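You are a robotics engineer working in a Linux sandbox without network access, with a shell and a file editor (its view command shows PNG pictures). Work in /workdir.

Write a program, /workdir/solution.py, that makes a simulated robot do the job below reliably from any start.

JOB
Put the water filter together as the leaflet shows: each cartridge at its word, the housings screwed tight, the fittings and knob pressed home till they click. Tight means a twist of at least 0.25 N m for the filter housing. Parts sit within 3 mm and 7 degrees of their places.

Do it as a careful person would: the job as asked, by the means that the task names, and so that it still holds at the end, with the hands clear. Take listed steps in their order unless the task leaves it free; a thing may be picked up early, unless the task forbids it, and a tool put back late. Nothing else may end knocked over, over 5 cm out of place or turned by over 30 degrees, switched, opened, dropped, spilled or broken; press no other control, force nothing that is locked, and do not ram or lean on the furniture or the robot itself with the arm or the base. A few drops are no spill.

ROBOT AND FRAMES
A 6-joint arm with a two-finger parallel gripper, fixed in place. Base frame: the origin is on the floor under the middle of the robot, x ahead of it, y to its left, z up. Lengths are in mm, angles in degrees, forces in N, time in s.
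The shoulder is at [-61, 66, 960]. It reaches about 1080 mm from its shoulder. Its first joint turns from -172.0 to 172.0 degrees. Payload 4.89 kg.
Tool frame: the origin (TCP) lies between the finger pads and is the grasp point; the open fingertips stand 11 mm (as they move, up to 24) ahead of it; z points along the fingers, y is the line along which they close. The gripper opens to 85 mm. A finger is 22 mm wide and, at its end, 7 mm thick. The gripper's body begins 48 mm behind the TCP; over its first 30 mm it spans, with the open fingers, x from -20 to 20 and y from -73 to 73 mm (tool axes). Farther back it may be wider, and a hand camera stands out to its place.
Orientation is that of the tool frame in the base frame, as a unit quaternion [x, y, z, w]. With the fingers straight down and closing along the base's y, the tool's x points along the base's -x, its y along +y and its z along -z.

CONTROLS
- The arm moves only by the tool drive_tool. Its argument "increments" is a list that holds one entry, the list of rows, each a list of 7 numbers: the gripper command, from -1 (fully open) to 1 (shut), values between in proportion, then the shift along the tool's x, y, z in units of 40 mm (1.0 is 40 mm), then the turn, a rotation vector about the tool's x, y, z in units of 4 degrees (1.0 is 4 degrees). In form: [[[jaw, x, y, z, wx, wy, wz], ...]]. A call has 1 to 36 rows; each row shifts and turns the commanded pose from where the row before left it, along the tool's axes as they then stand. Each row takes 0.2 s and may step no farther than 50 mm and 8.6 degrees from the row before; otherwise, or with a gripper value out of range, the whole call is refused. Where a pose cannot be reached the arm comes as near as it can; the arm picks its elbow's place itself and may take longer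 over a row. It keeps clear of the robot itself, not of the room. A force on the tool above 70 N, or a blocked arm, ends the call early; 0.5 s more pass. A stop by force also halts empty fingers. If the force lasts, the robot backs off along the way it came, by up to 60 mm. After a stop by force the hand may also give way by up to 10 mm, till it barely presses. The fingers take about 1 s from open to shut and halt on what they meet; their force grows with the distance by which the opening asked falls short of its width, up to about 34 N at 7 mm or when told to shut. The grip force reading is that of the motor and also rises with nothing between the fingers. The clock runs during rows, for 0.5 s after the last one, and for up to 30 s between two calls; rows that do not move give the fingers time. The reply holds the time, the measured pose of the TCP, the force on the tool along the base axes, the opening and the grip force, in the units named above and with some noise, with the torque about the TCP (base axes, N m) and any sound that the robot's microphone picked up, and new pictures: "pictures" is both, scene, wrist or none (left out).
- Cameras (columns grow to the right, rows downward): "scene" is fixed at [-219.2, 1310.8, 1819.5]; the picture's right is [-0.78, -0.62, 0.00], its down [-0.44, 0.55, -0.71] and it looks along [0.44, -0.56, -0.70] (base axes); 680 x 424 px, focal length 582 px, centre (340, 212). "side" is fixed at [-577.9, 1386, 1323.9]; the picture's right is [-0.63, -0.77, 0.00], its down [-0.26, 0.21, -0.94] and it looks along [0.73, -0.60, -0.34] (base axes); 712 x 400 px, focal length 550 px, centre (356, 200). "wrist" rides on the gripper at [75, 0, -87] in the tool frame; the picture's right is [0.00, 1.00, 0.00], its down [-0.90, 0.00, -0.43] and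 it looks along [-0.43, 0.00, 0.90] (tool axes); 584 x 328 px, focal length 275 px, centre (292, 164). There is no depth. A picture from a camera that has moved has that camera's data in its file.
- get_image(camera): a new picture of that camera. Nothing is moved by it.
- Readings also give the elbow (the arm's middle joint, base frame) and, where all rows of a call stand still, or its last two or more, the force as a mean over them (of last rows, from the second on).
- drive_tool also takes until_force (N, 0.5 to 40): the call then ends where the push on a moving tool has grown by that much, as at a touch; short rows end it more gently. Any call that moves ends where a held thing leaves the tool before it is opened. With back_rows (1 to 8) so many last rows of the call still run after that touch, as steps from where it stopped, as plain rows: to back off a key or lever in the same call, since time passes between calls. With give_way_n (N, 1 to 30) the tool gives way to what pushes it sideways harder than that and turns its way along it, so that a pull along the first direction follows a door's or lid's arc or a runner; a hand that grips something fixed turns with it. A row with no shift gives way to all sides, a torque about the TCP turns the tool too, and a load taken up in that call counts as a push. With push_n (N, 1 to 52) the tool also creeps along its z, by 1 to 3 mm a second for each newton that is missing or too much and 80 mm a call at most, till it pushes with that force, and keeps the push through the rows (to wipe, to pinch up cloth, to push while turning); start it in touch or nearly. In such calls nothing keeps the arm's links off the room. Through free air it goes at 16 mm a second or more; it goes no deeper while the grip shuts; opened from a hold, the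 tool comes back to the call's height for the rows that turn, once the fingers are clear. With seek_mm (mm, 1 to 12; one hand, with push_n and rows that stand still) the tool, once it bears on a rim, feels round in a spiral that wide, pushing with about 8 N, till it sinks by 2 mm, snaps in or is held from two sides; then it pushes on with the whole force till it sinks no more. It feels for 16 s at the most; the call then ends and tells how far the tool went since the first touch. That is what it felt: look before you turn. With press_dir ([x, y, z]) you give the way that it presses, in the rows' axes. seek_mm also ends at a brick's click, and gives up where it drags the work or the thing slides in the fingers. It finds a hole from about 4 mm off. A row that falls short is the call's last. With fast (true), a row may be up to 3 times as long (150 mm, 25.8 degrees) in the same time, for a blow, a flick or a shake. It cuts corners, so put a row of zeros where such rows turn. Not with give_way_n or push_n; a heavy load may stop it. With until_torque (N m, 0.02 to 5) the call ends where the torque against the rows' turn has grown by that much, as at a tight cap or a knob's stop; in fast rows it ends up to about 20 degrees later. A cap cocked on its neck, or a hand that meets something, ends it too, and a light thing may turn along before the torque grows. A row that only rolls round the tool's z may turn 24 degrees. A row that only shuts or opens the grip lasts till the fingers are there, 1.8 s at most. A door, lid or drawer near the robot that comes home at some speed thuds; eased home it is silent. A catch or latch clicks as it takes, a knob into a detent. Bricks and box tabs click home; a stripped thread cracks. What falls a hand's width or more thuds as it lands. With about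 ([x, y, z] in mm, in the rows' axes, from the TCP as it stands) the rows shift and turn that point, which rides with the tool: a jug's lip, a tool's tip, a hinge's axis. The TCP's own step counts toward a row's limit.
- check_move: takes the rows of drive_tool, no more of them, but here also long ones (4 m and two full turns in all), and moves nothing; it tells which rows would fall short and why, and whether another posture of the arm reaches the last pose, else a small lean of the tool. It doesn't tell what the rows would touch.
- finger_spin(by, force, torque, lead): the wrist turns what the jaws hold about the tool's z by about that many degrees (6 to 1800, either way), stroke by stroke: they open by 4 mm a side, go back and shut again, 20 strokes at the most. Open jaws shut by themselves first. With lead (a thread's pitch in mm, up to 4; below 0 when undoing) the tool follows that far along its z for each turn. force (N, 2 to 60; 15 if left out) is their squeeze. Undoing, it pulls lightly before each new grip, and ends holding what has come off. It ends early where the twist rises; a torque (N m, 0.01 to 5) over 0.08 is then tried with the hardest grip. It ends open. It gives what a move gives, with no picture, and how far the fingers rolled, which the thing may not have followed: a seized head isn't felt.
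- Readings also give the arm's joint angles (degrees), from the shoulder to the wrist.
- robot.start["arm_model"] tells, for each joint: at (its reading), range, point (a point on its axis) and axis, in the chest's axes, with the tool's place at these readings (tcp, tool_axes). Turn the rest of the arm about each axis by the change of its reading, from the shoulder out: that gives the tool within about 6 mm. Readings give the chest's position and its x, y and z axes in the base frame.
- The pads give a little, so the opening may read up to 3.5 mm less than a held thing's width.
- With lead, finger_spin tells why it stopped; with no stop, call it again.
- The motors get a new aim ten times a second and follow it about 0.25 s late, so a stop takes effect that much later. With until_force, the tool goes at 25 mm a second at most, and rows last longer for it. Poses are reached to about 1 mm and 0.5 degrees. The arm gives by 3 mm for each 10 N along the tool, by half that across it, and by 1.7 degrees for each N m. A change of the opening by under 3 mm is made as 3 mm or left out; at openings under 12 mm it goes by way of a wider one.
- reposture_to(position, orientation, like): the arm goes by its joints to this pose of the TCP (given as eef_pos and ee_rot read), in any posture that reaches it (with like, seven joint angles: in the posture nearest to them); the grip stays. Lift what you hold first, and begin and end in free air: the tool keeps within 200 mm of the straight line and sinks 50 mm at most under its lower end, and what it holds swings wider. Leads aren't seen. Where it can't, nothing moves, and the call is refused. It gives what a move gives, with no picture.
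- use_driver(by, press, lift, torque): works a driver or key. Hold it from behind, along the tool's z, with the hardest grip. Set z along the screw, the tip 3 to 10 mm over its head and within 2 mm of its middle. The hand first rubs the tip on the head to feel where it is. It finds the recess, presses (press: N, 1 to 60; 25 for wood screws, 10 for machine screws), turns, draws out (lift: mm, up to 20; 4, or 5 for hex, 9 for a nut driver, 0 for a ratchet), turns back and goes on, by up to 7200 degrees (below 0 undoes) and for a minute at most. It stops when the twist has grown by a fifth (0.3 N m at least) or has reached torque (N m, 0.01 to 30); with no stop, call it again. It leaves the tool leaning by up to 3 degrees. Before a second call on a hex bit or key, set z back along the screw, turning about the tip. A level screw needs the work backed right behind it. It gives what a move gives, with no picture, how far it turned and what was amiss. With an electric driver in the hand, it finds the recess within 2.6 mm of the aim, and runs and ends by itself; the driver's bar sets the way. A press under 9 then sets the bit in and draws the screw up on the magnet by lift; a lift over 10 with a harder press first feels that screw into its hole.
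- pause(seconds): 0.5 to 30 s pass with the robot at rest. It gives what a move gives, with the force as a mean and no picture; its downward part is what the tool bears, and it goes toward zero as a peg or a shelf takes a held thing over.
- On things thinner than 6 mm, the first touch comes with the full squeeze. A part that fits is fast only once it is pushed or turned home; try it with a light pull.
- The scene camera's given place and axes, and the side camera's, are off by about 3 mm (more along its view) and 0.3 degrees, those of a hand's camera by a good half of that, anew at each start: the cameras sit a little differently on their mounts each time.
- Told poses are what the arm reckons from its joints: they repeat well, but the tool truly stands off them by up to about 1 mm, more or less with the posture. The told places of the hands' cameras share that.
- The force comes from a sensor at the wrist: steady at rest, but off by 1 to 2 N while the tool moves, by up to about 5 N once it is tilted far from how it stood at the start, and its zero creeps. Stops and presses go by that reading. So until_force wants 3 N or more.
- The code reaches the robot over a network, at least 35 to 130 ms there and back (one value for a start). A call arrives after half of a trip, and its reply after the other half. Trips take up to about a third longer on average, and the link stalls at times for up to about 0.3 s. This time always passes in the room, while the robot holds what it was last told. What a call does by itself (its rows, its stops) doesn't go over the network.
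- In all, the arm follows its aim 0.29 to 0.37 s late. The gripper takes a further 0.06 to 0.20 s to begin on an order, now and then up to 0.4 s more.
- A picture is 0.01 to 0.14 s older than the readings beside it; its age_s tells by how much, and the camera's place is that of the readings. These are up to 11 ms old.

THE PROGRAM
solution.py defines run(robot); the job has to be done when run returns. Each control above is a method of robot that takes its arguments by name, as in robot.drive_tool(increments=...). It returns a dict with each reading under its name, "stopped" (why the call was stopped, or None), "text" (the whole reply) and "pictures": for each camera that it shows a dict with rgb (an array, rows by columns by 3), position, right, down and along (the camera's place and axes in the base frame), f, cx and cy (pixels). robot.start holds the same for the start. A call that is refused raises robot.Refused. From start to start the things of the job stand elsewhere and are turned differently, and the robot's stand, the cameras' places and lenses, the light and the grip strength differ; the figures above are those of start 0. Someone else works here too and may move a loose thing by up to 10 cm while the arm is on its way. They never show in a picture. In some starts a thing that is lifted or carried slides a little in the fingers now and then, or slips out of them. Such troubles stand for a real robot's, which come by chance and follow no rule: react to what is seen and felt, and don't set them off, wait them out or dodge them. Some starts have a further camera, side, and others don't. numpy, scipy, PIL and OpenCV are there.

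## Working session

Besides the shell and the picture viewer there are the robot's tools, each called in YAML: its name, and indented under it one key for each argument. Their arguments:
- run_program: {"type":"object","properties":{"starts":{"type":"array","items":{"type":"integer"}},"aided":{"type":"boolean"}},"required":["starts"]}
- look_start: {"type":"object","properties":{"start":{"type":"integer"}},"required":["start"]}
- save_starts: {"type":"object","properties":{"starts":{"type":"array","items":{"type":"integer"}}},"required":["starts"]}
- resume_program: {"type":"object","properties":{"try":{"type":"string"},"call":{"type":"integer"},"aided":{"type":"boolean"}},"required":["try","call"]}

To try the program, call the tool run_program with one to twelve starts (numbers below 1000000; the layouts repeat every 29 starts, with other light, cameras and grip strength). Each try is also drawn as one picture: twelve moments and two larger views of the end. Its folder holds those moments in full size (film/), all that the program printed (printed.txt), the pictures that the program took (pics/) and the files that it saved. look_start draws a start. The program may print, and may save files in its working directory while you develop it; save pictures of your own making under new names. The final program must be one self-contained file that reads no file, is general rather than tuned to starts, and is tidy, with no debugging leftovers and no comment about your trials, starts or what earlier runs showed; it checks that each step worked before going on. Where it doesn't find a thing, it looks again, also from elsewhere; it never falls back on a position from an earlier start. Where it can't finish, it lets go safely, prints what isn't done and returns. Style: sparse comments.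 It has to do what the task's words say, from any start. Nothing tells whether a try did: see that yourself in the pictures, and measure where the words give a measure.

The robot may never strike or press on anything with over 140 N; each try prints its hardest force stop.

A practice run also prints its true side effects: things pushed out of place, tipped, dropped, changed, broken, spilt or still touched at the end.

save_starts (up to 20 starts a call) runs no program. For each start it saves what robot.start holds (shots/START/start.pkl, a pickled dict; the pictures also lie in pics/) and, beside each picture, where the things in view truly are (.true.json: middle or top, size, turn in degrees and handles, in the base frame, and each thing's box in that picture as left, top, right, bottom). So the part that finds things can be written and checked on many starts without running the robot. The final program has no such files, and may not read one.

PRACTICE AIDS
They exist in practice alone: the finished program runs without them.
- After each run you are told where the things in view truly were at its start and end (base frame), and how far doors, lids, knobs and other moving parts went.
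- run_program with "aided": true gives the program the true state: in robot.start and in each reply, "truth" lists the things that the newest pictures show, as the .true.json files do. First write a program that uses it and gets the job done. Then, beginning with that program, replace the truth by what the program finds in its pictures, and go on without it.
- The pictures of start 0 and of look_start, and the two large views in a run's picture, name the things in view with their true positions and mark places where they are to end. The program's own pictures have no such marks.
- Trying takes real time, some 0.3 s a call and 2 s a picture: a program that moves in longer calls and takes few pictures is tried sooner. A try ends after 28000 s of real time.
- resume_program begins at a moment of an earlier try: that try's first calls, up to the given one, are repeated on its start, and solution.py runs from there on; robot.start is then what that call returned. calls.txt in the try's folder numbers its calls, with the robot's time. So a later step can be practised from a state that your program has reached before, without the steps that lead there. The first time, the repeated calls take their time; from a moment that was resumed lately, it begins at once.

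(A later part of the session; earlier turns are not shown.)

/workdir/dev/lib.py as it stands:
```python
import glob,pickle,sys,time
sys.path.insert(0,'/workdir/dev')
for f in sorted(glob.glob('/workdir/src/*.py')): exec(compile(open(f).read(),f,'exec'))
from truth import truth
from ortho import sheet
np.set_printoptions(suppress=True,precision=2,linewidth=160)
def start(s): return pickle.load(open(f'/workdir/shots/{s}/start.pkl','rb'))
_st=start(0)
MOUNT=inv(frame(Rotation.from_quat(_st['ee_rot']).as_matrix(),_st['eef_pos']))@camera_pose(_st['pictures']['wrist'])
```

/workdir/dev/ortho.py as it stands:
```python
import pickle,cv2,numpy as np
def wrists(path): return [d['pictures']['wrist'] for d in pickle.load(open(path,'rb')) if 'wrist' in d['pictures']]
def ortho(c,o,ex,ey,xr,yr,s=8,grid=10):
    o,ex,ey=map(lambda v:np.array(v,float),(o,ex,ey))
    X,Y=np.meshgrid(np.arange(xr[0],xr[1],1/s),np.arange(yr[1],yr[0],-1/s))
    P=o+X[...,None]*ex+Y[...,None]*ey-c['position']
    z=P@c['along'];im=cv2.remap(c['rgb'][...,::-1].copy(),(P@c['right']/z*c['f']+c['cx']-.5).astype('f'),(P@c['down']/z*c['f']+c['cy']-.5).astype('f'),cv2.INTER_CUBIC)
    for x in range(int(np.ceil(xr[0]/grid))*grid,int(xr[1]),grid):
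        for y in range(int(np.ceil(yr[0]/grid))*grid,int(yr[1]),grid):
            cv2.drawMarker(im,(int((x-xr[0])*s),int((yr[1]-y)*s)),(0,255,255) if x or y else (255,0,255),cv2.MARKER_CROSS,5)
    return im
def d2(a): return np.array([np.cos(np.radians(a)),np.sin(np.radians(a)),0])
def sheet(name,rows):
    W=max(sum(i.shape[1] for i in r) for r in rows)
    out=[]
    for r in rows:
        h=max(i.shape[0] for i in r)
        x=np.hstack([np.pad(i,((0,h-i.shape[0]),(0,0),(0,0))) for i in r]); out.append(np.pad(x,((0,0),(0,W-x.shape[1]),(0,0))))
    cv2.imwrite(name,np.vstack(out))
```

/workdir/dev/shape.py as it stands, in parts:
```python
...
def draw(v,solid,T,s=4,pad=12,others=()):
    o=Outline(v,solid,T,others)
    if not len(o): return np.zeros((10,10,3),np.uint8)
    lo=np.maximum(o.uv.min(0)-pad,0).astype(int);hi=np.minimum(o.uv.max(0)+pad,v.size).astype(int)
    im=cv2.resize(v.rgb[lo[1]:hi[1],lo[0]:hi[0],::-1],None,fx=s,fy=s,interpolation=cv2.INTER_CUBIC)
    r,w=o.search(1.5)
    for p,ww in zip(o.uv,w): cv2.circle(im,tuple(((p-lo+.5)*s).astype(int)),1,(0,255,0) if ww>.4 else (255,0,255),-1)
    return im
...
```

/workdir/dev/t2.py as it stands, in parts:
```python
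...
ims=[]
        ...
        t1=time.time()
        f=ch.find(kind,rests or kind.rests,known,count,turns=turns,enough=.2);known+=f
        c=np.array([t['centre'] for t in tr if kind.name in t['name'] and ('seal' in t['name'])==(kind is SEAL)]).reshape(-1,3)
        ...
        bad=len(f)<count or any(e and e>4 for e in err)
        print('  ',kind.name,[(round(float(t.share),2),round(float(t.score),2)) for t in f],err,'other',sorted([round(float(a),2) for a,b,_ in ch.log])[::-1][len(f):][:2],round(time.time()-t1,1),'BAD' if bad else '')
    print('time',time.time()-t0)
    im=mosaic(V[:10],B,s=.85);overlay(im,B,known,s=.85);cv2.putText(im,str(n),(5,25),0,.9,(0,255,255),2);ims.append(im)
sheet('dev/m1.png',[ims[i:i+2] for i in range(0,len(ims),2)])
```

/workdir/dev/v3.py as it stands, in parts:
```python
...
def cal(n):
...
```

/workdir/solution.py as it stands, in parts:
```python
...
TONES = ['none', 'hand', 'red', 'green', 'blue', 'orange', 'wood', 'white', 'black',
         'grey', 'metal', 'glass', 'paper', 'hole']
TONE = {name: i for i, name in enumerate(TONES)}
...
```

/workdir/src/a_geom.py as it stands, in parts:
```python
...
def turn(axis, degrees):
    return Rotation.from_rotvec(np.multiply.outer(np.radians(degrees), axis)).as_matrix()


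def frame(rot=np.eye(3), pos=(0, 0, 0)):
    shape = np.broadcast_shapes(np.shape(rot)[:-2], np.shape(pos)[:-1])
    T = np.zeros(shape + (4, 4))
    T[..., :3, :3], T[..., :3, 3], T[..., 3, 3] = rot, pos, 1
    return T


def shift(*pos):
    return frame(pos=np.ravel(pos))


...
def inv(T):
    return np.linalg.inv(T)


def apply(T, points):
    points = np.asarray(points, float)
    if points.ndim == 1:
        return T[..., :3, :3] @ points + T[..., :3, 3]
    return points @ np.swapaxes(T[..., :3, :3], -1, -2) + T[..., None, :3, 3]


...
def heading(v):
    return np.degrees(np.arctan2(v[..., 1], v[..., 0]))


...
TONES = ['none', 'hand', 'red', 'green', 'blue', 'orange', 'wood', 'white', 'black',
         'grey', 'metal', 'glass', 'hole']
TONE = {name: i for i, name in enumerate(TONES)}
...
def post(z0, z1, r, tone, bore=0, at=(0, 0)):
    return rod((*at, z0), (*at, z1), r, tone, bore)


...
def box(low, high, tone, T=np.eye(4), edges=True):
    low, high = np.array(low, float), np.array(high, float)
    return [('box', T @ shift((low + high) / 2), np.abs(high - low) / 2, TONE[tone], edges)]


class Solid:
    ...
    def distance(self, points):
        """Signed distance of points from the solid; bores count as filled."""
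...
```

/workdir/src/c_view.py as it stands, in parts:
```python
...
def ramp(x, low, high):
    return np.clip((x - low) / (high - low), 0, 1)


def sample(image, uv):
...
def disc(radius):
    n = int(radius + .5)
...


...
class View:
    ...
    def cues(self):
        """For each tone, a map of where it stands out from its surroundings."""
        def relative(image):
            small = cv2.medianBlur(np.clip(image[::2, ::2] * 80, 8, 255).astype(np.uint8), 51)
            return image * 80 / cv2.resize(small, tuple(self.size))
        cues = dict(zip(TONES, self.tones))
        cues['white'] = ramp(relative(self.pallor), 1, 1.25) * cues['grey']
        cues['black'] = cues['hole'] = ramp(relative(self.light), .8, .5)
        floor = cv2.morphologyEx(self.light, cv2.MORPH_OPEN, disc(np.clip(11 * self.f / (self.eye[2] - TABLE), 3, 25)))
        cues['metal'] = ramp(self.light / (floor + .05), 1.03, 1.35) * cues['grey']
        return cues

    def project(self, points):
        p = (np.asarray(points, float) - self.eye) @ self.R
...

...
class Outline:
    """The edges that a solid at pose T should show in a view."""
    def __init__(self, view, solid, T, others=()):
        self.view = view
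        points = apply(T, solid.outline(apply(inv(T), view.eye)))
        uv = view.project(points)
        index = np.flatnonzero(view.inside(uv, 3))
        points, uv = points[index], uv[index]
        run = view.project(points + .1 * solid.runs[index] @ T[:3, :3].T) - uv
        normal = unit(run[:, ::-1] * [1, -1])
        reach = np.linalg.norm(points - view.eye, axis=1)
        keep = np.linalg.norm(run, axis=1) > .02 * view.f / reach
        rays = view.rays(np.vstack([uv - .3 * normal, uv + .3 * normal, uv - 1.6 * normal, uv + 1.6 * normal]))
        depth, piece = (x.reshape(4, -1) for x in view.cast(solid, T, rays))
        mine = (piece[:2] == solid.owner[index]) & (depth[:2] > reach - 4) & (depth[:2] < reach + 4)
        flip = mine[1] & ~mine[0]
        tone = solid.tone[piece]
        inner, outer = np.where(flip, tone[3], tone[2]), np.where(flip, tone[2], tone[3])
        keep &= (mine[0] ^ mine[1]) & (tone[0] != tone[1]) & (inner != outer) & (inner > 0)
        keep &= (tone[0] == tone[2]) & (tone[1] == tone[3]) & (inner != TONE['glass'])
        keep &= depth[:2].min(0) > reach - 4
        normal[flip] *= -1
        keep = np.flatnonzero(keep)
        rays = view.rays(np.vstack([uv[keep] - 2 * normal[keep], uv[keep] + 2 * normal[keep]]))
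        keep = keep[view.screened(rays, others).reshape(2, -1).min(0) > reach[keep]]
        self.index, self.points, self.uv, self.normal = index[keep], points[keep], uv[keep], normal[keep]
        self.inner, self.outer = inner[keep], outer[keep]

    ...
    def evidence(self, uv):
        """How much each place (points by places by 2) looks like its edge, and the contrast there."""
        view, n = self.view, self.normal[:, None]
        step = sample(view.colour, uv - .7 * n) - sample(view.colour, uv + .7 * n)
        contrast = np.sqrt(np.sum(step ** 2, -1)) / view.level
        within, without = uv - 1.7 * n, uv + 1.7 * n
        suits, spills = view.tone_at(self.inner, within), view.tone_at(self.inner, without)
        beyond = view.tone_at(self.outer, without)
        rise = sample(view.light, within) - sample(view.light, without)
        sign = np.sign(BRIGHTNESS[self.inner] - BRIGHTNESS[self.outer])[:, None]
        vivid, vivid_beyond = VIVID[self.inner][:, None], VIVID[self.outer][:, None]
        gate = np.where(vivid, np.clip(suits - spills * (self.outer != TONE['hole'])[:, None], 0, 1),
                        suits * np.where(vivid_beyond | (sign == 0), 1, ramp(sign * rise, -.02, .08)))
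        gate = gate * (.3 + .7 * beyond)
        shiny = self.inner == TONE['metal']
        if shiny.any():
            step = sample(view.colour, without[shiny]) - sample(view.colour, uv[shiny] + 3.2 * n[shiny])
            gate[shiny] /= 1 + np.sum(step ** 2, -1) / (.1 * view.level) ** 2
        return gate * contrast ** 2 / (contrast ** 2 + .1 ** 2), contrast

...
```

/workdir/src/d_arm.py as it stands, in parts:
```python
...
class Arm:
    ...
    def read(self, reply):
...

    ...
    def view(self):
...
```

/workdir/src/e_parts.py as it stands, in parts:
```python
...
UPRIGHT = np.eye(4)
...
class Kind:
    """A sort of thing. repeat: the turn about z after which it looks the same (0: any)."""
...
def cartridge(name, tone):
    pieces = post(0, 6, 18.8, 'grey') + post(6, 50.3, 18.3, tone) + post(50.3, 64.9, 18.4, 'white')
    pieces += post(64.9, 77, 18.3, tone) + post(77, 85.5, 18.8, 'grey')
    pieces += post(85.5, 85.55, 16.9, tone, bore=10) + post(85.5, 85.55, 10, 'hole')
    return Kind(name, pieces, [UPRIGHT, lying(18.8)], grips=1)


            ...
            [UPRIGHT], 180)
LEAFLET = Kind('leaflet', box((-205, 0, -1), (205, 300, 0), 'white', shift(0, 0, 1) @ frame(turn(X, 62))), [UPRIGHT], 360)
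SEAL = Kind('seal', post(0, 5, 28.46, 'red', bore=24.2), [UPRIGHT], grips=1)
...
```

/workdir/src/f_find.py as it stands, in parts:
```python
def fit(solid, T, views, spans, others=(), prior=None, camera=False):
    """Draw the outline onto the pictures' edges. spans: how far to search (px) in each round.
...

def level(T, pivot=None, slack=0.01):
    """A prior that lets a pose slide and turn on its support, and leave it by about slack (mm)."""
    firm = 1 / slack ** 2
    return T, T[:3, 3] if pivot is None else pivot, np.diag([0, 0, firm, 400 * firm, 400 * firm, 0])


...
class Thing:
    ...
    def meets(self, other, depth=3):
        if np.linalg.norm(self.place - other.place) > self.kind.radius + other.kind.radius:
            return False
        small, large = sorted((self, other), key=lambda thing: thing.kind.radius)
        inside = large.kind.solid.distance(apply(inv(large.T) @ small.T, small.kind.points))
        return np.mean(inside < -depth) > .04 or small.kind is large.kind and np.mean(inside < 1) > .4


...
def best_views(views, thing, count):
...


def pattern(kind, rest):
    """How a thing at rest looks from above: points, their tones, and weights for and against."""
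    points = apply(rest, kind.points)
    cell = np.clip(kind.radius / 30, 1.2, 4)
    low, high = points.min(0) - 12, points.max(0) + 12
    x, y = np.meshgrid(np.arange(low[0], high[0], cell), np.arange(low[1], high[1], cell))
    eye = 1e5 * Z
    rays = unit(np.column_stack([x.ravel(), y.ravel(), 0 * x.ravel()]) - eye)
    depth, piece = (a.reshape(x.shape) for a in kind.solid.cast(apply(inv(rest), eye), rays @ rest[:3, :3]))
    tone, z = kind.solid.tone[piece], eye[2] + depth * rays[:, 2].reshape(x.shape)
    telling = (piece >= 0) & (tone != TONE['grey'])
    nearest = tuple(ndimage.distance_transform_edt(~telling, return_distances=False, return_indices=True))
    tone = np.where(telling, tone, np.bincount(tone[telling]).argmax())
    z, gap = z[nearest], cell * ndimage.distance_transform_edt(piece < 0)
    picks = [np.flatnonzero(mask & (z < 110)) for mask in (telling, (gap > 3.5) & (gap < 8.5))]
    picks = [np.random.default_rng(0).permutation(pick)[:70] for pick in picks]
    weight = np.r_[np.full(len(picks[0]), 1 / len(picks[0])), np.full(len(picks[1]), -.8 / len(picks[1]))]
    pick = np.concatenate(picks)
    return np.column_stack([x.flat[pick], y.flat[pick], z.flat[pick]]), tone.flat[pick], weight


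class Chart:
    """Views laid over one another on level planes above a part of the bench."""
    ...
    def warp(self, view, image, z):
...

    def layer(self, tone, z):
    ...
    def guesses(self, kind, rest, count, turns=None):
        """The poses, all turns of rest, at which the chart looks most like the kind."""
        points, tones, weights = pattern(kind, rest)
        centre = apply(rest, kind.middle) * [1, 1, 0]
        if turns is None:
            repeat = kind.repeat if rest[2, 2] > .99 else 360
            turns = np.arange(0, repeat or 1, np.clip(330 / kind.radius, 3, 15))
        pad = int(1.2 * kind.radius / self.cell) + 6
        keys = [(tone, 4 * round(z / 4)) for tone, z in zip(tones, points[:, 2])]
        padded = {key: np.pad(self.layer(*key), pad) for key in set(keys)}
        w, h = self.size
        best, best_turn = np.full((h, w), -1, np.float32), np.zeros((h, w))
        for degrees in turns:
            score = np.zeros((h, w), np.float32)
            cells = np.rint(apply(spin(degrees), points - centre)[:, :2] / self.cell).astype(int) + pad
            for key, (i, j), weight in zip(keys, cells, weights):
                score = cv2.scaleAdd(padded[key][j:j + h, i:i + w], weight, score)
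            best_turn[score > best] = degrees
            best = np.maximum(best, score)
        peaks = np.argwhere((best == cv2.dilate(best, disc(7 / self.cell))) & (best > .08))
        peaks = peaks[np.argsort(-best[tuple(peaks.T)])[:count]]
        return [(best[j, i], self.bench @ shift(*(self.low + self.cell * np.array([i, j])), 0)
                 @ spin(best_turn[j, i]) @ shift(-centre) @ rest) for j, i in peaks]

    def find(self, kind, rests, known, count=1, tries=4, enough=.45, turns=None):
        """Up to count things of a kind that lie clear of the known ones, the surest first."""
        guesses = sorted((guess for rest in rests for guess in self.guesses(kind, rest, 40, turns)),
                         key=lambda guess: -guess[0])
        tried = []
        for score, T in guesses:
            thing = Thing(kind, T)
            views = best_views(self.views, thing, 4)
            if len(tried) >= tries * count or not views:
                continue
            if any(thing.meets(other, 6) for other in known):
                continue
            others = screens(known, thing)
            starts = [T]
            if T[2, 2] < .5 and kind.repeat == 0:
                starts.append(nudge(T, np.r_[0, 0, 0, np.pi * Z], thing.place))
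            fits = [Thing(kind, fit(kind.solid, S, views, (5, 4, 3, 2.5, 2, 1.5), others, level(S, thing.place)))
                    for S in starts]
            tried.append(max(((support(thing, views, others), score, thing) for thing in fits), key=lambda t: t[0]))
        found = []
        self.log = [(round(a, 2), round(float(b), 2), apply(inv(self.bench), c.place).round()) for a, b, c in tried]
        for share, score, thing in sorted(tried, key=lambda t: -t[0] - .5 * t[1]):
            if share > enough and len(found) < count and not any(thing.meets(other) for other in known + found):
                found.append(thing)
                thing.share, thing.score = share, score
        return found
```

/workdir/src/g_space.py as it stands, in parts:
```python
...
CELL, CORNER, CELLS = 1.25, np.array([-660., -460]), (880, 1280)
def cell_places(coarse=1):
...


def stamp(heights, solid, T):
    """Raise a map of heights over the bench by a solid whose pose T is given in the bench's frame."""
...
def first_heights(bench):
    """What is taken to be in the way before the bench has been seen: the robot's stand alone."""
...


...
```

View /workdir/dev/m1.png

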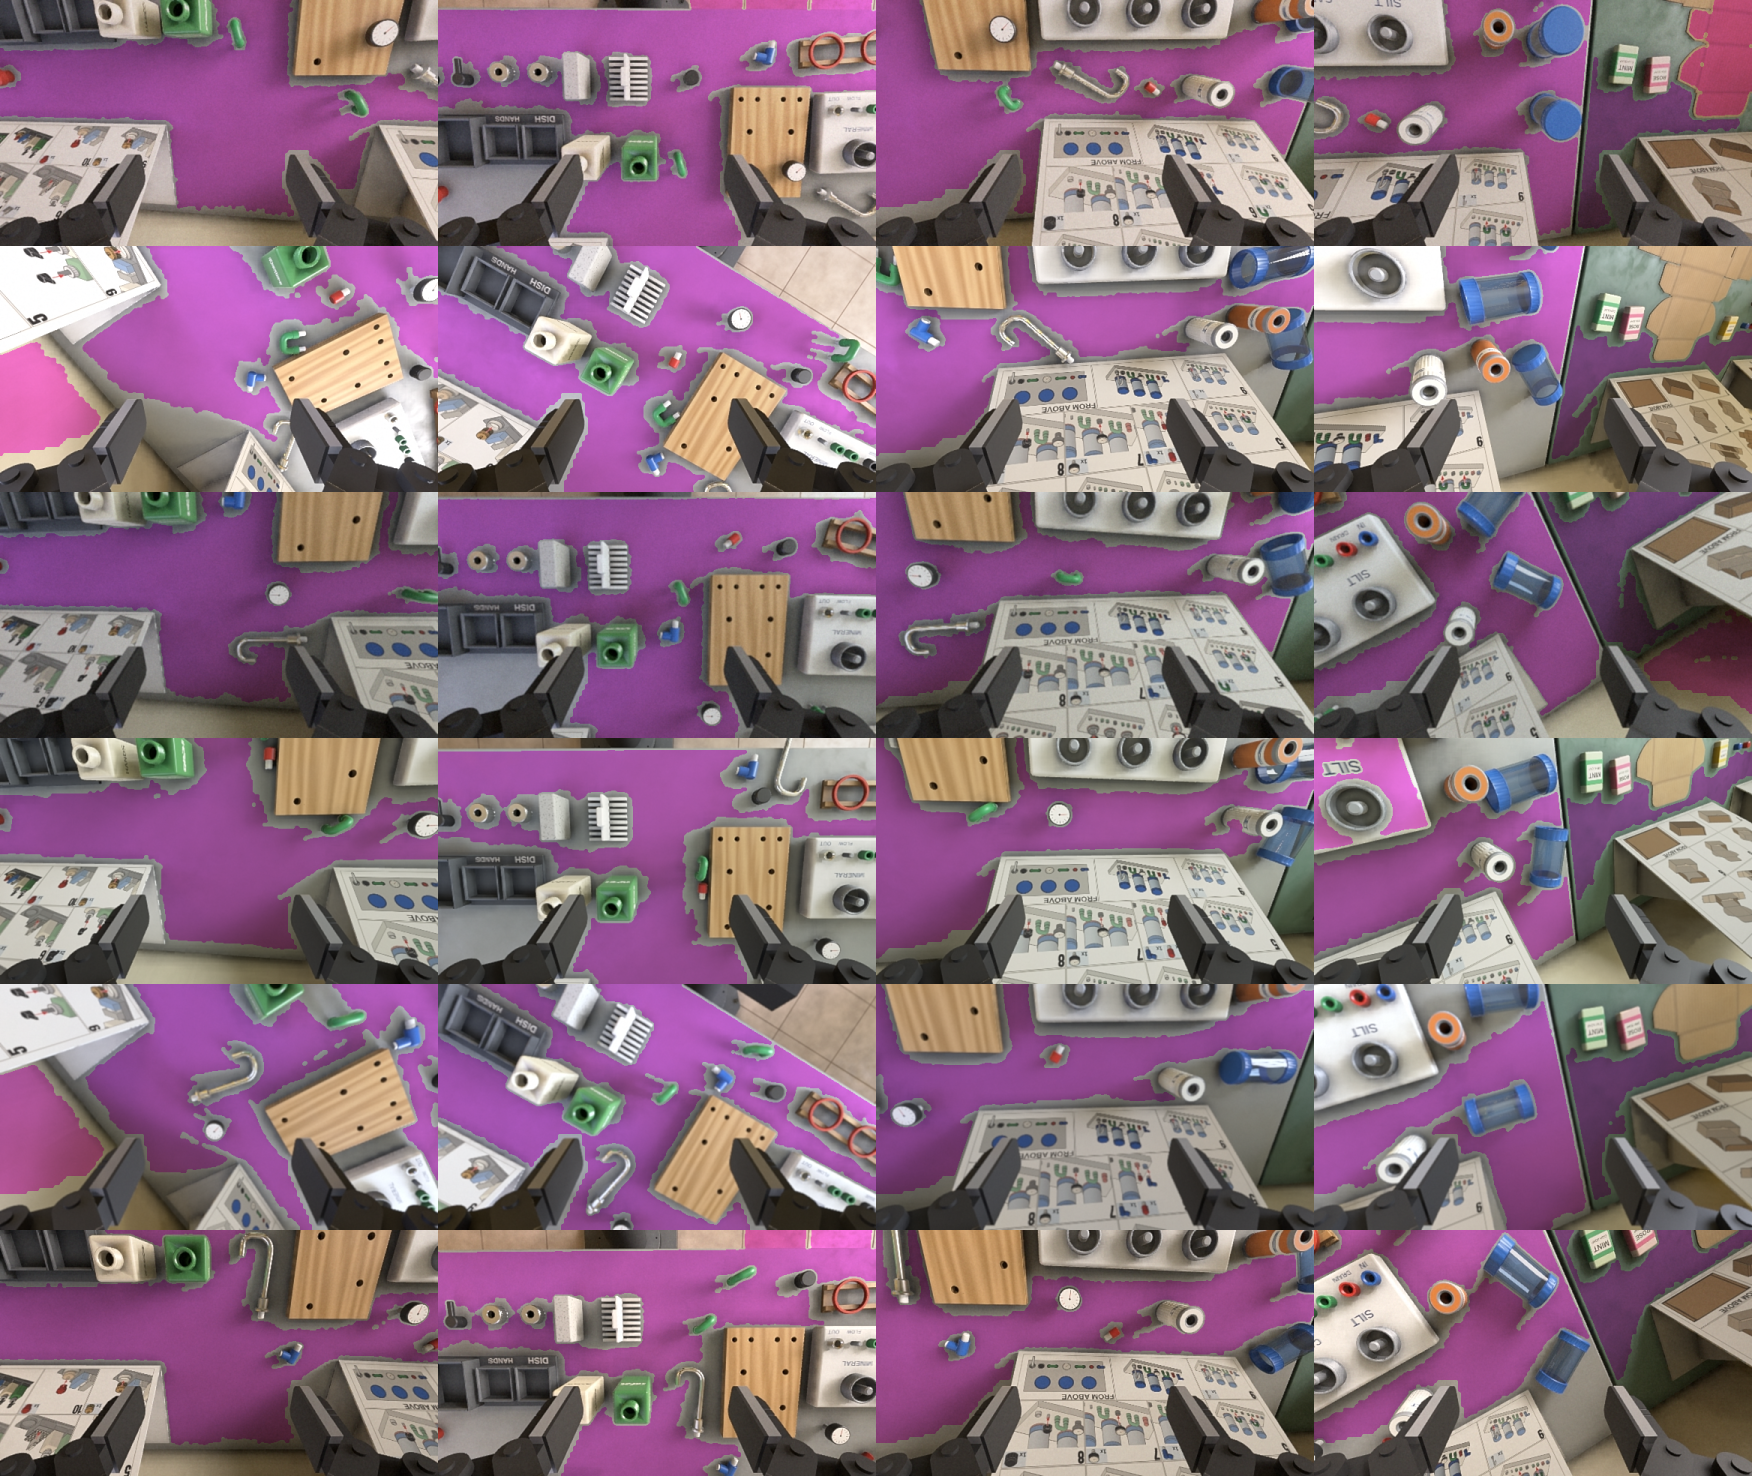

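```bash
cd /workdir && python3 - <<'EOF'
s=open('/workdir/src/a_geom.py').read()
s=s.replace("'glass', 'hole'","'glass', 'paper', 'hole'")
open('/workdir/src/a_geom.py','w').write(s)
s=open('/workdir/src/c_view.py').read()
s=s.replace("""        return cues
""","""        cues['paper'] = 1 - self.bare
        return cues
""")
s=s.replace("""        shiny = self.inner == TONE['metal']
        if shiny.any():
            step = sample(view.colour, without[shiny]) - sample(view.colour, uv[shiny] + 3.2 * n[shiny])
            gate[shiny] /= 1 + np.sum(step ** 2, -1) / (.1 * view.level) ** 2
""","""        busy = np.isin(self.inner, (TONE['metal'], TONE['paper']))
        if busy.any():
            step = sample(view.colour, without[busy]) - sample(view.colour, uv[busy] + 3.2 * n[busy])
            gate[busy] /= 1 + np.sum(step ** 2, -1) / (.1 * view.level) ** 2
""")
open('/workdir/src/c_view.py','w').write(s)
s=open('/workdir/src/e_parts.py').read()
s=s.replace("(205, 300, 0), 'white'","(205, 300, 0), 'paper'")
open('/workdir/src/e_parts.py','w').write(s)
s=open('/workdir/src/f_find.py').read()
s=s.replace("""(gap > 3.5) & (gap < 8.5))]""","""(gap > 3.5) & (gap < 8.5) if cell < 4 else (gap > 8) & (gap < 25))]""")
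s=s.replace("points.min(0) - 12, points.max(0) + 12","points.min(0) - 8 * cell, points.max(0) + 8 * cell")
s=s.replace("pad = int(1.2 * kind.radius / self.cell) + 6","pad = int(np.linalg.norm((points - centre)[:, :2], axis=1).max() / self.cell) + 2")
s+='''
    def filled(self, z):
        """Where no view looks through the level z onto the bare bench."""
        return np.max([self.warp(view, view.bare, z) for view in self.views], 0) < .7
'''
open('/workdir/src/f_find.py','w').write(s)
s=open('/workdir/src/g_space.py').read()
s+='''

def strange_heights(views, bench, known):
    """Heights that surely cover whatever stands about besides the known things."""
    coarse = 4
    x, y = cell_places(coarse)
    chart = Chart(views, bench, (x[0, 0], y[0, 0]), (x[0, -1] + 1.5 * coarse * CELL, y[-1, 0] + 1.5 * coarse * CELL),
                  coarse * CELL)
    heights = np.zeros(CELLS, np.float32)
    for thing in known:
        stamp(heights, thing.kind.solid, inv(bench) @ thing.T)
    taken = cv2.dilate(heights, disc(22 / CELL))[2::coarse, 2::coarse] > 0
    filled = chart.filled(0)
    front = ndimage.minimum_filter1d(np.where(filled, 0, y).min(0), 41)
    strange = cv2.morphologyEx((filled & ~taken & (y > front + 10)).astype(np.uint8), cv2.MORPH_OPEN, disc(2)) > 0
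    strange = filled & (cv2.dilate(strange.astype(np.uint8), disc(1)) > 0)
    heights = np.zeros(x.shape, np.float32)
    for z in range(10, 180, 10):
        heights[strange] = z
        strange &= chart.filled(z)
    heights[strange] = np.maximum(175, 2 * (y[strange] - 160))
    heights = np.maximum(heights, 2 * (y - 380))
    return np.maximum(first_heights(bench), np.kron(heights, np.ones((coarse, coarse)))).astype(np.float32)
'''
open('/workdir/src/g_space.py','w').write(s)
s=open('/workdir/dev/t2.py').read()
s=s.replace("f=ch.find(","f=(Chart(V[:10],B,(-420,130),(480,480),5) if kind is LEAFLET else ch).find(")
s=s.replace("        print('  ',kind.name","        if bad or kind is LEAFLET or min(t.share for t in f)<.45:print('  ',kind.name")
s=s.replace("    print('time'","    H=strange_heights(V[:10],B,known)\n    print('time'")
s=s.replace("ims.append(im)","h=cv2.resize(H[::-1][224:720,192:1024],im.shape[1::-1]);im=(im*(1-.6*(h>0)[...,None])+.6*(h>0)[...,None]*cv2.applyColorMap(np.clip(h*1.3,0,255).astype(np.uint8),cv2.COLORMAP_JET)).astype(np.uint8);ims.append(im)")
open('/workdir/dev/t2.py','w').write(s)
EOF
rm -f dev/m1.png; python3 dev/t2.py "[36,54,41,50,56,43]"
```

```text
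start 36Traceback (most recent call last):
  File "/workdir/dev/t2.py", line 17, in <module>
    if bad or kind is LEAFLET or min(t.share for t in f)<.45:print('  ',kind.name,[(round(float(t.share),2),round(float(t.score),2)) for t in f],err,'other',sorted([round(float(a),2) for a,b,_ in ch.log])[::-1][len(f):][:2],round(time.time()-t1,1),'BAD' if bad else '')
                                                                                                                                                                                                    ^^^^^^
AttributeError: 'Chart' object has no attribute 'log'. Did you mean: 'low'?
```

View /workdir/dev/m1.png

```text
The path /workdir/dev/m1.png does not exist. Please provide a valid path.
```

```bash
cd /workdir && sed -i 's/self.log = /Chart.log = /' src/f_find.py; python3 dev/t2.py "[36,54,41,50,56,43]"
```

```text
start 36
   leaflet [(0.35, 0.9)] [None] other [0.35, 0.25] 1.1 
   mineral cartridge [(0.35, 0.53)] [1.1] other [0.04, 0.03] 0.7 
   carbon cartridge [(0.45, 0.51)] [1.0] other [0.11, 0.09] 0.7 
   gauge [] [] other [0.12, 0.11] 0.5 BAD
time 15.920120000839233
start 54
   leaflet [] [] other [0.15, 0.14] 1.1 BAD
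   carbon cartridge [(0.4, 0.56)] [0.9] other [0.1, 0.09] 0.7 
time 15.324724435806274
start 41
   leaflet [(0.39, 0.78)] [None] other [0.19, 0.19] 1.4 
   mineral cartridge [(0.39, 0.59)] [0.8] other [0.1, 0.05] 0.8 
time 16.51588773727417
start 50
   leaflet [(0.44, 0.9)] [None] other [0.21, 0.11] 1.9 
   housing [(0.58, 0.8), (0.58, 0.67), (0.33, 0.76)] [1.3, 1.6, 1.1] other [0.07, 0.07] 4.0 
   mineral cartridge [(0.33, 0.55)] [1.0] other [0.03, 0.02] 0.6 
   carbon cartridge [] [] other [0.1, 0.1] 0.4 BAD
   spout [(0.23, 0.45)] [461.4] other [0.22, 0.06] 1.7 BAD
time 19.010416984558105
start 56
   leaflet [(0.21, 0.71)] [None] other [0.13, 0.13] 1.7 
   mineral cartridge [(0.37, 0.57)] [1.4] other [0.04, 0.04] 1.1 
   spout [(0.4, 0.44)] [247.8] other [0.25, 0.13] 2.7 BAD
time 20.13389801979065
start 43
   leaflet [(0.46, 0.85)] [None] other [0.25, 0.24] 1.7 
   housing [(0.57, 0.63), (0.42, 0.85), (0.49, 0.57)] [2.5, 1.5, 3.0] other [0.42, 0.09] 3.5 
   mineral cartridge [(0.38, 0.54)] [2.0] other [0.05, 0.04] 1.4 
   knob [(0.38, 0.58)] [None] other [0.31, 0.2] 0.3 
   spout [(0.42, 0.5)] [1.6] other [0.25, 0.14] 1.7 
time 19.665048837661743
```

View /workdir/dev/m1.png

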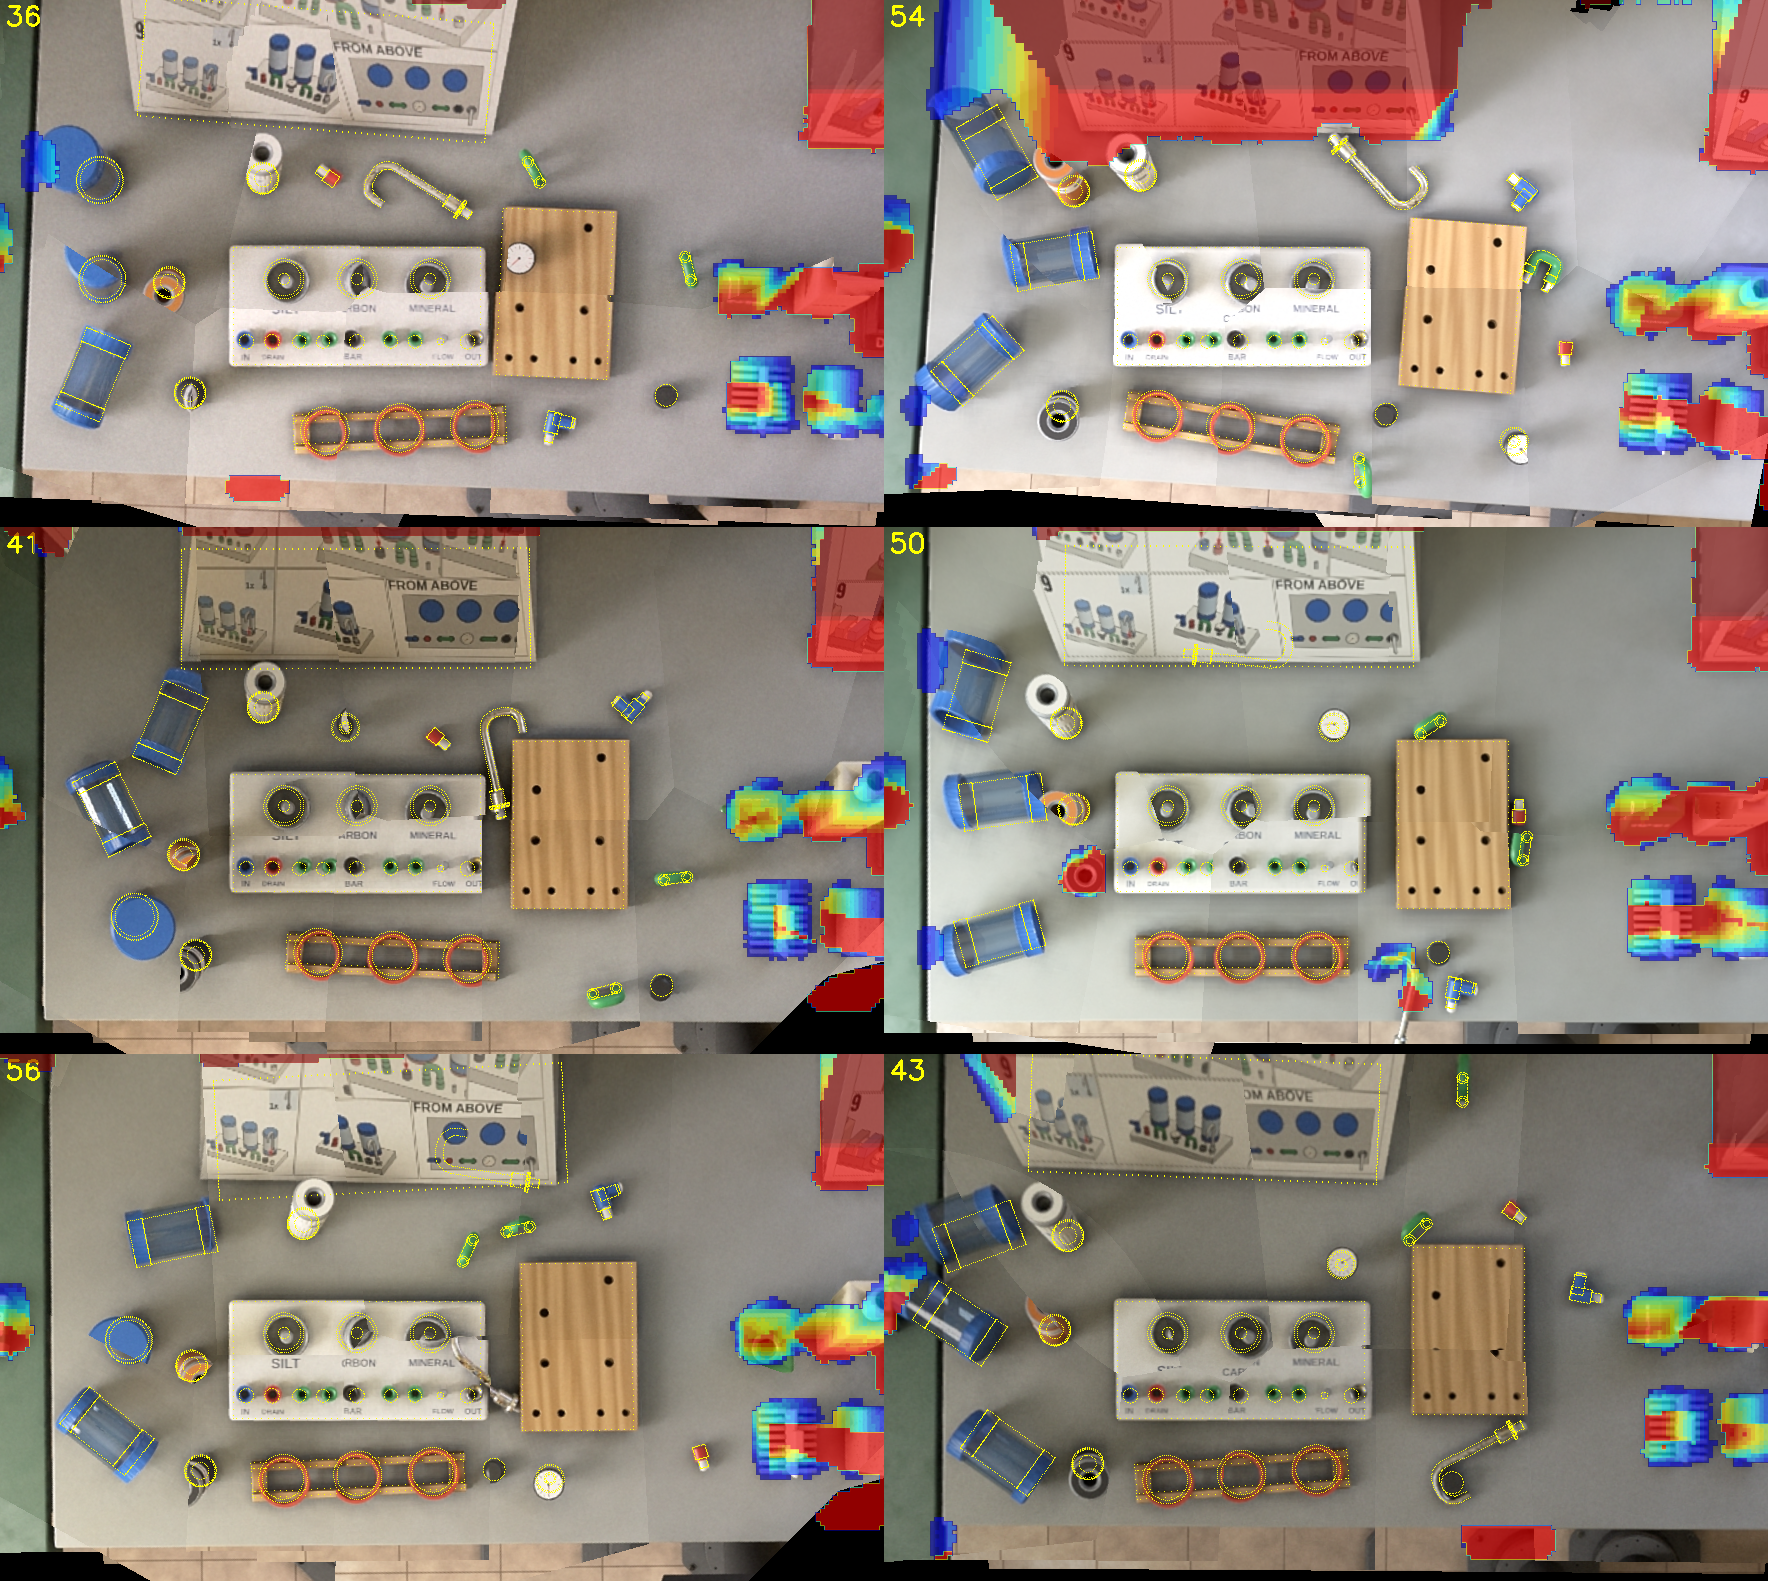

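```bash
cd /workdir && cat > dev/s5.py <<'EOF'
from v3 import *
from shape import draw
rows=[]
for n in (50,36):
  d,V,B,E=cal(n);r=[]
  for K in CARTRIDGES:
    c=np.array([t for t in d['start']['truth'] if K.name in t['name']][0]['centre']);th=Thing(K,frame(pos=(*c[:2],740)))
    vs=best_views(V,th,3);T=fit(K.solid,th.T,vs,(3,2,1.5),prior=level(th.T))
    for v in vs[:2]:
        s=330*np.linalg.norm(v.eye-c)/v.f/120;im=draw(v,K.solid,T,s,6);r.append(im[:400,:290])
  rows.append(r)
sheet('dev/m1.png',rows)
EOF
rm -f dev/m1.png; python3 dev/s5.py
```

```text
(no output)
```

View /workdir/dev/m1.png

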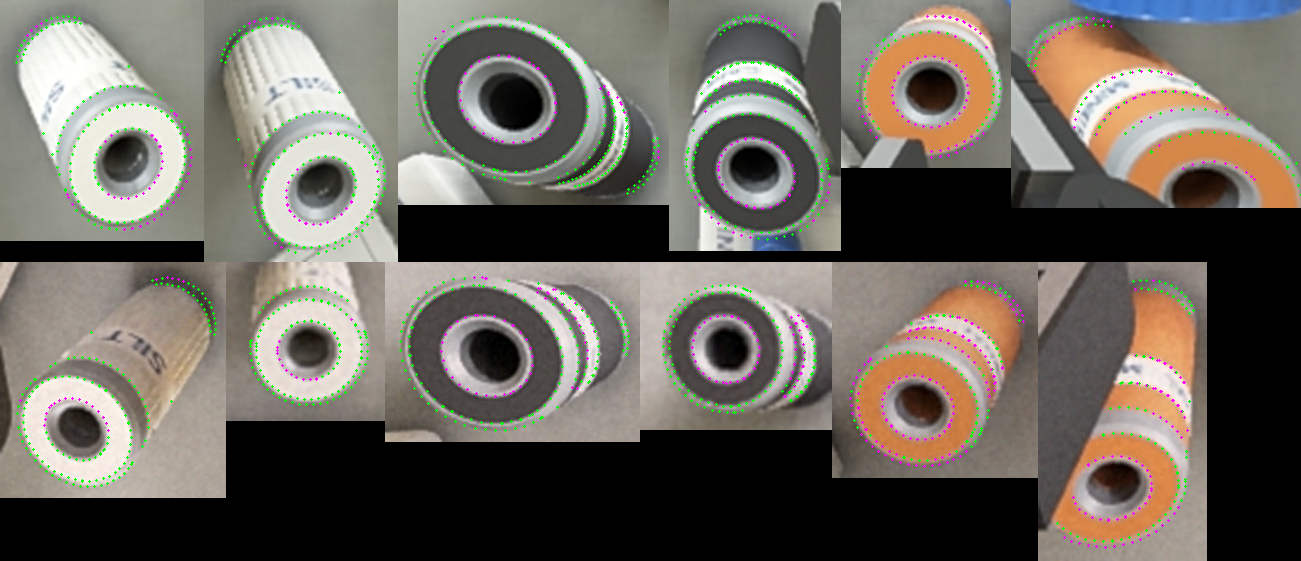

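```bash
cd /workdir && python3 - <<'EOF'
s=open('/workdir/src/c_view.py').read()
s=s.replace("""        mine = (piece[:2] == solid.owner[index]) & (depth[:2] > reach - 4) & (depth[:2] < reach + 4)
""","""        play = 4 + .8 * np.abs(solid.limb[index])
        mine = (piece[:2] == solid.owner[index]) & (np.abs(depth[:2] - reach) < play)
""")
s=s.replace("keep &= depth[:2].min(0) > reach - 4","keep &= depth[:2].min(0) > reach - play")
open('/workdir/src/c_view.py','w').write(s)
s=open('/workdir/src/e_parts.py').read()
s=s.replace("post(85.5, 85.55, 10, 'hole')","post(85.5, 85.55, 6.8, 'hole')")
s=s.replace("""LEAFLET = Kind('leaflet', box((-205, 0, -1), (205, 300, 0), 'paper', shift(0, 0, 1) @ frame(turn(X, 62))), [UPRIGHT], 360)""",
"""LEAFLET = Kind('leaflet', box((-205, 0, -1), (205, 300, 0), 'paper', shift(0, 0, 1) @ frame(turn(X, 62)))
               + box((-190, 18, 0), (190, 140, 30), 'paper', edges=False), [UPRIGHT], 360)""")
open('/workdir/src/e_parts.py','w').write(s)
s=open('/workdir/src/f_find.py').read()
s=s.replace("""        inside = large.kind.solid.distance(apply(inv(large.T) @ small.T, small.kind.points))
""","""        points = small.kind.points
        if small.T[2, 2] > .9:
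            points = points[points[:, 2] > min(13, points[:, 2].max() - 1)]
        inside = large.kind.solid.distance(apply(inv(large.T) @ small.T, points))
""")
s=s.replace("""            fits = [Thing(kind, fit(kind.solid, S, views, (5, 4, 3, 2.5, 2, 1.5), others, level(S, thing.place)))
                    for S in starts]""","""            spans = (14, 12, 10, 8, 6) * (kind is LEAFLET) + (5, 4, 3, 2.5, 2, 1.5)
            fits = [Thing(kind, fit(kind.solid, S, views, spans, others, level(S, thing.place))) for S in starts]""")
open('/workdir/src/f_find.py','w').write(s)
s=open('/workdir/dev/t2.py').read()
s=s.replace("enough=.2)","enough=.1 if kind is LEAFLET else .25)")
open('/workdir/dev/t2.py','w').write(s)
EOF
rm -f dev/m1.png /tmp/cal*.pkl; (python3 dev/t2.py "[29,30,33,35,38,45,49]" > /tmp/o1; ) & sleep 20; python3 dev/t2.py "[36,54,41,50,56,43]" ; wait; cat /tmp/o1
```

```text
start 36
   leaflet [(0.59, 0.9)] [None] other [0.51, 0.43] 2.2 
time 23.27572751045227
start 54
   leaflet [(0.16, 0.81)] [None] other [0.16, 0.16] 2.1 
   housing [(0.65, 0.8), (0.66, 0.78)] [1.2, 0.4] other [0.1, 0.08] 2.9 BAD
   silt cartridge [] [] other [0.83, 0.17] 0.8 BAD
time 17.981241941452026
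start 41
   leaflet [(0.48, 0.78)] [None] other [0.23, 0.22] 2.0 
time 18.41657567024231
start 50
   leaflet [(0.67, 0.9)] [None] other [0.67, 0.43] 1.8 
   housing [(0.62, 0.8), (0.61, 0.67), (0.38, 0.76)] [1.5, 1.2, 1.4] other [0.08, 0.07] 4.0 
   spout [(0.5, 0.44)] [4.3] other [0.22, 0.2] 2.0 BAD
time 19.32188606262207
start 56
   leaflet [(0.65, 0.71)] [None] other [0.22, 0.2] 2.0 
   spout [] [] other [0.42, 0.25] 2.2 BAD
time 21.45728063583374
start 43
   leaflet [(0.67, 0.83)] [None] other [0.65, 0.52] 2.0 
   knob [(0.34, 0.58)] [None] other [0.3, 0.18] 0.3 
   spout [(0.42, 0.5)] [1.6] other [0.24, 0.22] 1.5 
time 18.460021495819092
start 29
   leaflet [(0.7, 0.82)] [None] other [0.69, 0.46] 2.3 
time 23.533998250961304
start 30
   leaflet [(0.64, 0.82)] [None] other [0.17, 0.16] 1.9 
   mineral cartridge [(0.43, 0.63)] [0.7] other [0.05, 0.05] 0.9 
time 19.030882358551025
start 33
   leaflet [(0.69, 0.8)] [None] other [0.64, 0.41] 1.3 
time 18.59299945831299
start 35
   leaflet [(0.23, 0.82)] [None] other [0.23, 0.19] 1.7 
time 17.74866557121277
start 38
   leaflet [(0.67, 0.83)] [None] other [0.48, 0.24] 2.1 
   rack [(0.44, 0.73)] [None] other [0.37, 0.34] 1.3 
time 21.01394557952881
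start 45
   leaflet [(0.66, 0.83)] [None] other [0.42, 0.41] 1.7 
   carbon cartridge [] [] other [0.09, 0.05] 0.6 BAD
time 20.50295615196228
start 49
   leaflet [(0.6, 0.76)] [None] other [0.17, 0.17] 1.8 
   mineral cartridge [(0.42, 0.57)] [1.0] other [0.07, 0.05] 0.8 
time 16.536553144454956
```

```bash
cd /workdir && python3 - <<'EOF'
s=open('/workdir/src/c_view.py').read()
s=s.replace("""        cues['white'] = ramp(relative(self.pallor), 1, 1.25) * cues['grey']
        cues['black'] = cues['hole'] = ramp(relative(self.light), .8, .5)
""","""        cues['paper'] = 1 - self.bare
        cues['white'] = ramp(relative(self.pallor), 1, 1.25) * cues['grey'] * cues['paper']
        cues['black'] = cues['hole'] = ramp(relative(self.light), .85, .55) * cues['paper']
""")
s=s.replace("""        cues['paper'] = 1 - self.bare
        return cues""","        return cues")
open('/workdir/src/c_view.py','w').write(s)
s=open('/workdir/src/f_find.py').read()
s=s.replace("""def level(T,""","""def scan(solid, T, views, moves, others=()):
    \"\"\"The pose, of T after each of some small moves, whose outline the views show best.\"\"\"
    score = np.zeros(len(moves))
    for view in views:
        edges = Outline(view, solid, T, others)
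        if len(edges):
            score += edges.evidence(view.project(apply(moves, edges.points)).swapaxes(0, 1))[0].sum(0)
    return moves[score.argmax()] @ T


def slides(T, xs, ys=(0,), turns=(0,)):
    \"\"\"Moves along the x and y axes of T, with turns about its z axis.\"\"\"
    x, y, degrees = (a.ravel() for a in np.meshgrid(xs, ys, turns))
    return T @ frame(turn(Z, degrees), np.column_stack([x, y, 0 * x])) @ inv(T)


def level(T,""")
s=s.replace("""            spans = (14, 12, 10, 8, 6) * (kind is LEAFLET) + (5, 4, 3, 2.5, 2, 1.5)
""","""            if kind is LEAFLET:
                T = scan(kind.solid, T, views, slides(T, (0,), np.arange(-20, 40, 1.5), np.arange(-6, 6, .5)))
                starts = [scan(kind.solid, T, views, slides(T, np.arange(-70, 70, 1.5)))]
            spans = (5, 4, 3, 2.5, 2, 1.5)
""")
open('/workdir/src/f_find.py','w').write(s)
EOF
rm -f dev/m1.png; (python3 dev/t2.py "[29,30,33,35,38,45,49]" > /tmp/o1; ) & sleep 30; python3 dev/t2.py "[36,54,41,50,56,43]" ; wait; cat /tmp/o1
```

```text
start 36
   leaflet [(0.66, 0.79)] [None] other [0.66, 0.6] 3.3 
time 26.097753524780273
start 54
   leaflet [(0.22, 0.81)] [None] other [0.18, 0.17] 1.6 
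   housing [(0.65, 0.8), (0.66, 0.78)] [1.2, 0.4] other [0.1, 0.08] 3.2 BAD
time 17.867680549621582
start 41
   leaflet [(0.49, 0.78)] [None] other [0.33, 0.27] 2.2 
time 20.05484127998352
start 50
   leaflet [(0.67, 0.9)] [None] other [0.67, 0.67] 2.1 
   housing [(0.62, 0.8), (0.61, 0.67), (0.38, 0.76)] [1.5, 1.2, 1.4] other [0.08, 0.07] 3.6 
   spout [(0.5, 0.44)] [4.3] other [0.22, 0.2] 2.1 BAD
time 20.5749773979187
start 56
   leaflet [(0.64, 0.71)] [None] other [0.28, 0.24] 2.4 
   spout [(0.36, 0.44)] [241.5] other [0.25, 0.18] 2.2 BAD
time 18.967829942703247
start 43
   leaflet [(0.67, 0.83)] [None] other [0.67, 0.65] 1.6 
   knob [(0.34, 0.57)] [None] other [0.34, 0.3] 0.4 
   spout [(0.42, 0.5)] [1.6] other [0.24, 0.22] 1.5 
time 17.221224069595337
start 29
   leaflet [(0.68, 0.82)] [None] other [0.68, 0.6] 1.6 
time 17.990249156951904
start 30
   leaflet [(0.69, 0.82)] [None] other [0.32, 0.2] 2.2 
   mineral cartridge [(0.43, 0.63)] [0.7] other [0.08, 0.05] 0.8 
time 23.216623306274414
start 33
   leaflet [(0.68, 0.8)] [None] other [0.68, 0.64] 2.2 
time 19.136702060699463
start 35
   leaflet [(0.6, 0.77)] [None] other [0.49, 0.44] 2.0 
time 21.368545055389404
start 38
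   leaflet [(0.67, 0.83)] [None] other [0.67, 0.63] 2.1 
   rack [(0.44, 0.73)] [None] other [0.37, 0.34] 1.2 
time 19.387116193771362
start 45
   leaflet [(0.69, 0.81)] [None] other [0.65, 0.65] 2.0 
   carbon cartridge [] [] other [0.09, 0.05] 0.7 BAD
time 22.293518543243408
start 49
   leaflet [(0.64, 0.76)] [None] other [0.31, 0.21] 1.7 
   mineral cartridge [(0.42, 0.57)] [1.0] other [0.07, 0.05] 0.7 
time 17.383495807647705
```

```bash
cd /workdir && cat > dev/t4.py <<'EOF'
from v3 import *
d,V,B,E=cal(54)
ch=Chart(V[:10],B,(-420,130),(480,480),5)
print([(round(float(s),2),(inv(B)@T)[:2,3].round(),heading((inv(B)@T)[:3,0]).round()) for s,T in ch.guesses(LEAFLET,UPRIGHT,8,np.arange(-12,13,2))])
a=[cv2.resize((ch.layer(TONE['paper'],z)[::-1]*255).astype(np.uint8),None,fx=4,fy=4)[...,None].repeat(3,2) for z in (8,80)]
d,V,B,E=cal(45)
ch=Chart(V[:10],B,(-420,-270),(180,160))
print([(round(float(s),2),(inv(B)@T)[:2,3].round()) for s,T in ch.guesses(CARTRIDGES[1],UPRIGHT,12)])
print([apply(inv(B),t['centre']) for t in d['start']['truth'] if 'carbon' in t['name']])
b=[cv2.resize((ch.layer(TONE['black'],z)[::-1]*255).astype(np.uint8),None,fx=3,fy=3)[...,None].repeat(3,2) for z in (84,)]+[V[9].rgb[...,::-1]]
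sheet('dev/m1.png',[a,b])
EOF
rm dev/m1.png; python3 dev/t4.py
```

```text
[(0.81, array([-210.,  134.]), np.float64(-0.0)), (0.81, array([-220.,  124.]), np.float64(-4.0)), (0.8, array([-210.,  124.]), np.float64(-4.0)), (0.76, array([-105.,  134.]), np.float64(-0.0)), (0.76, array([-150.,  129.]), np.float64(-0.0)), (0.75, array([-135.,  134.]), np.float64(-0.0)), (0.75, array([-93., 129.]), np.float64(2.0)), (0.74, array([-175.,  124.]), np.float64(4.0))]
[(0.55, array([-275., -105.])), (0.46, array([-257., -100.])), (0.45, array([-392.,   30.])), (0.45, array([-218., -102.])), (0.39, array([10., 12.])), (0.37, array([ -78., -215.])), (0.36, array([-290.,  152.])), (0.35, array([-235.,  -95.])), (0.34, array([-88.,  35.])), (0.33, array([83., 15.])), (0.32, array([-88.,  20.])), (0.31, array([ -88., -122.]))]
[array([-217.53, -101.55,   42.81])]
```

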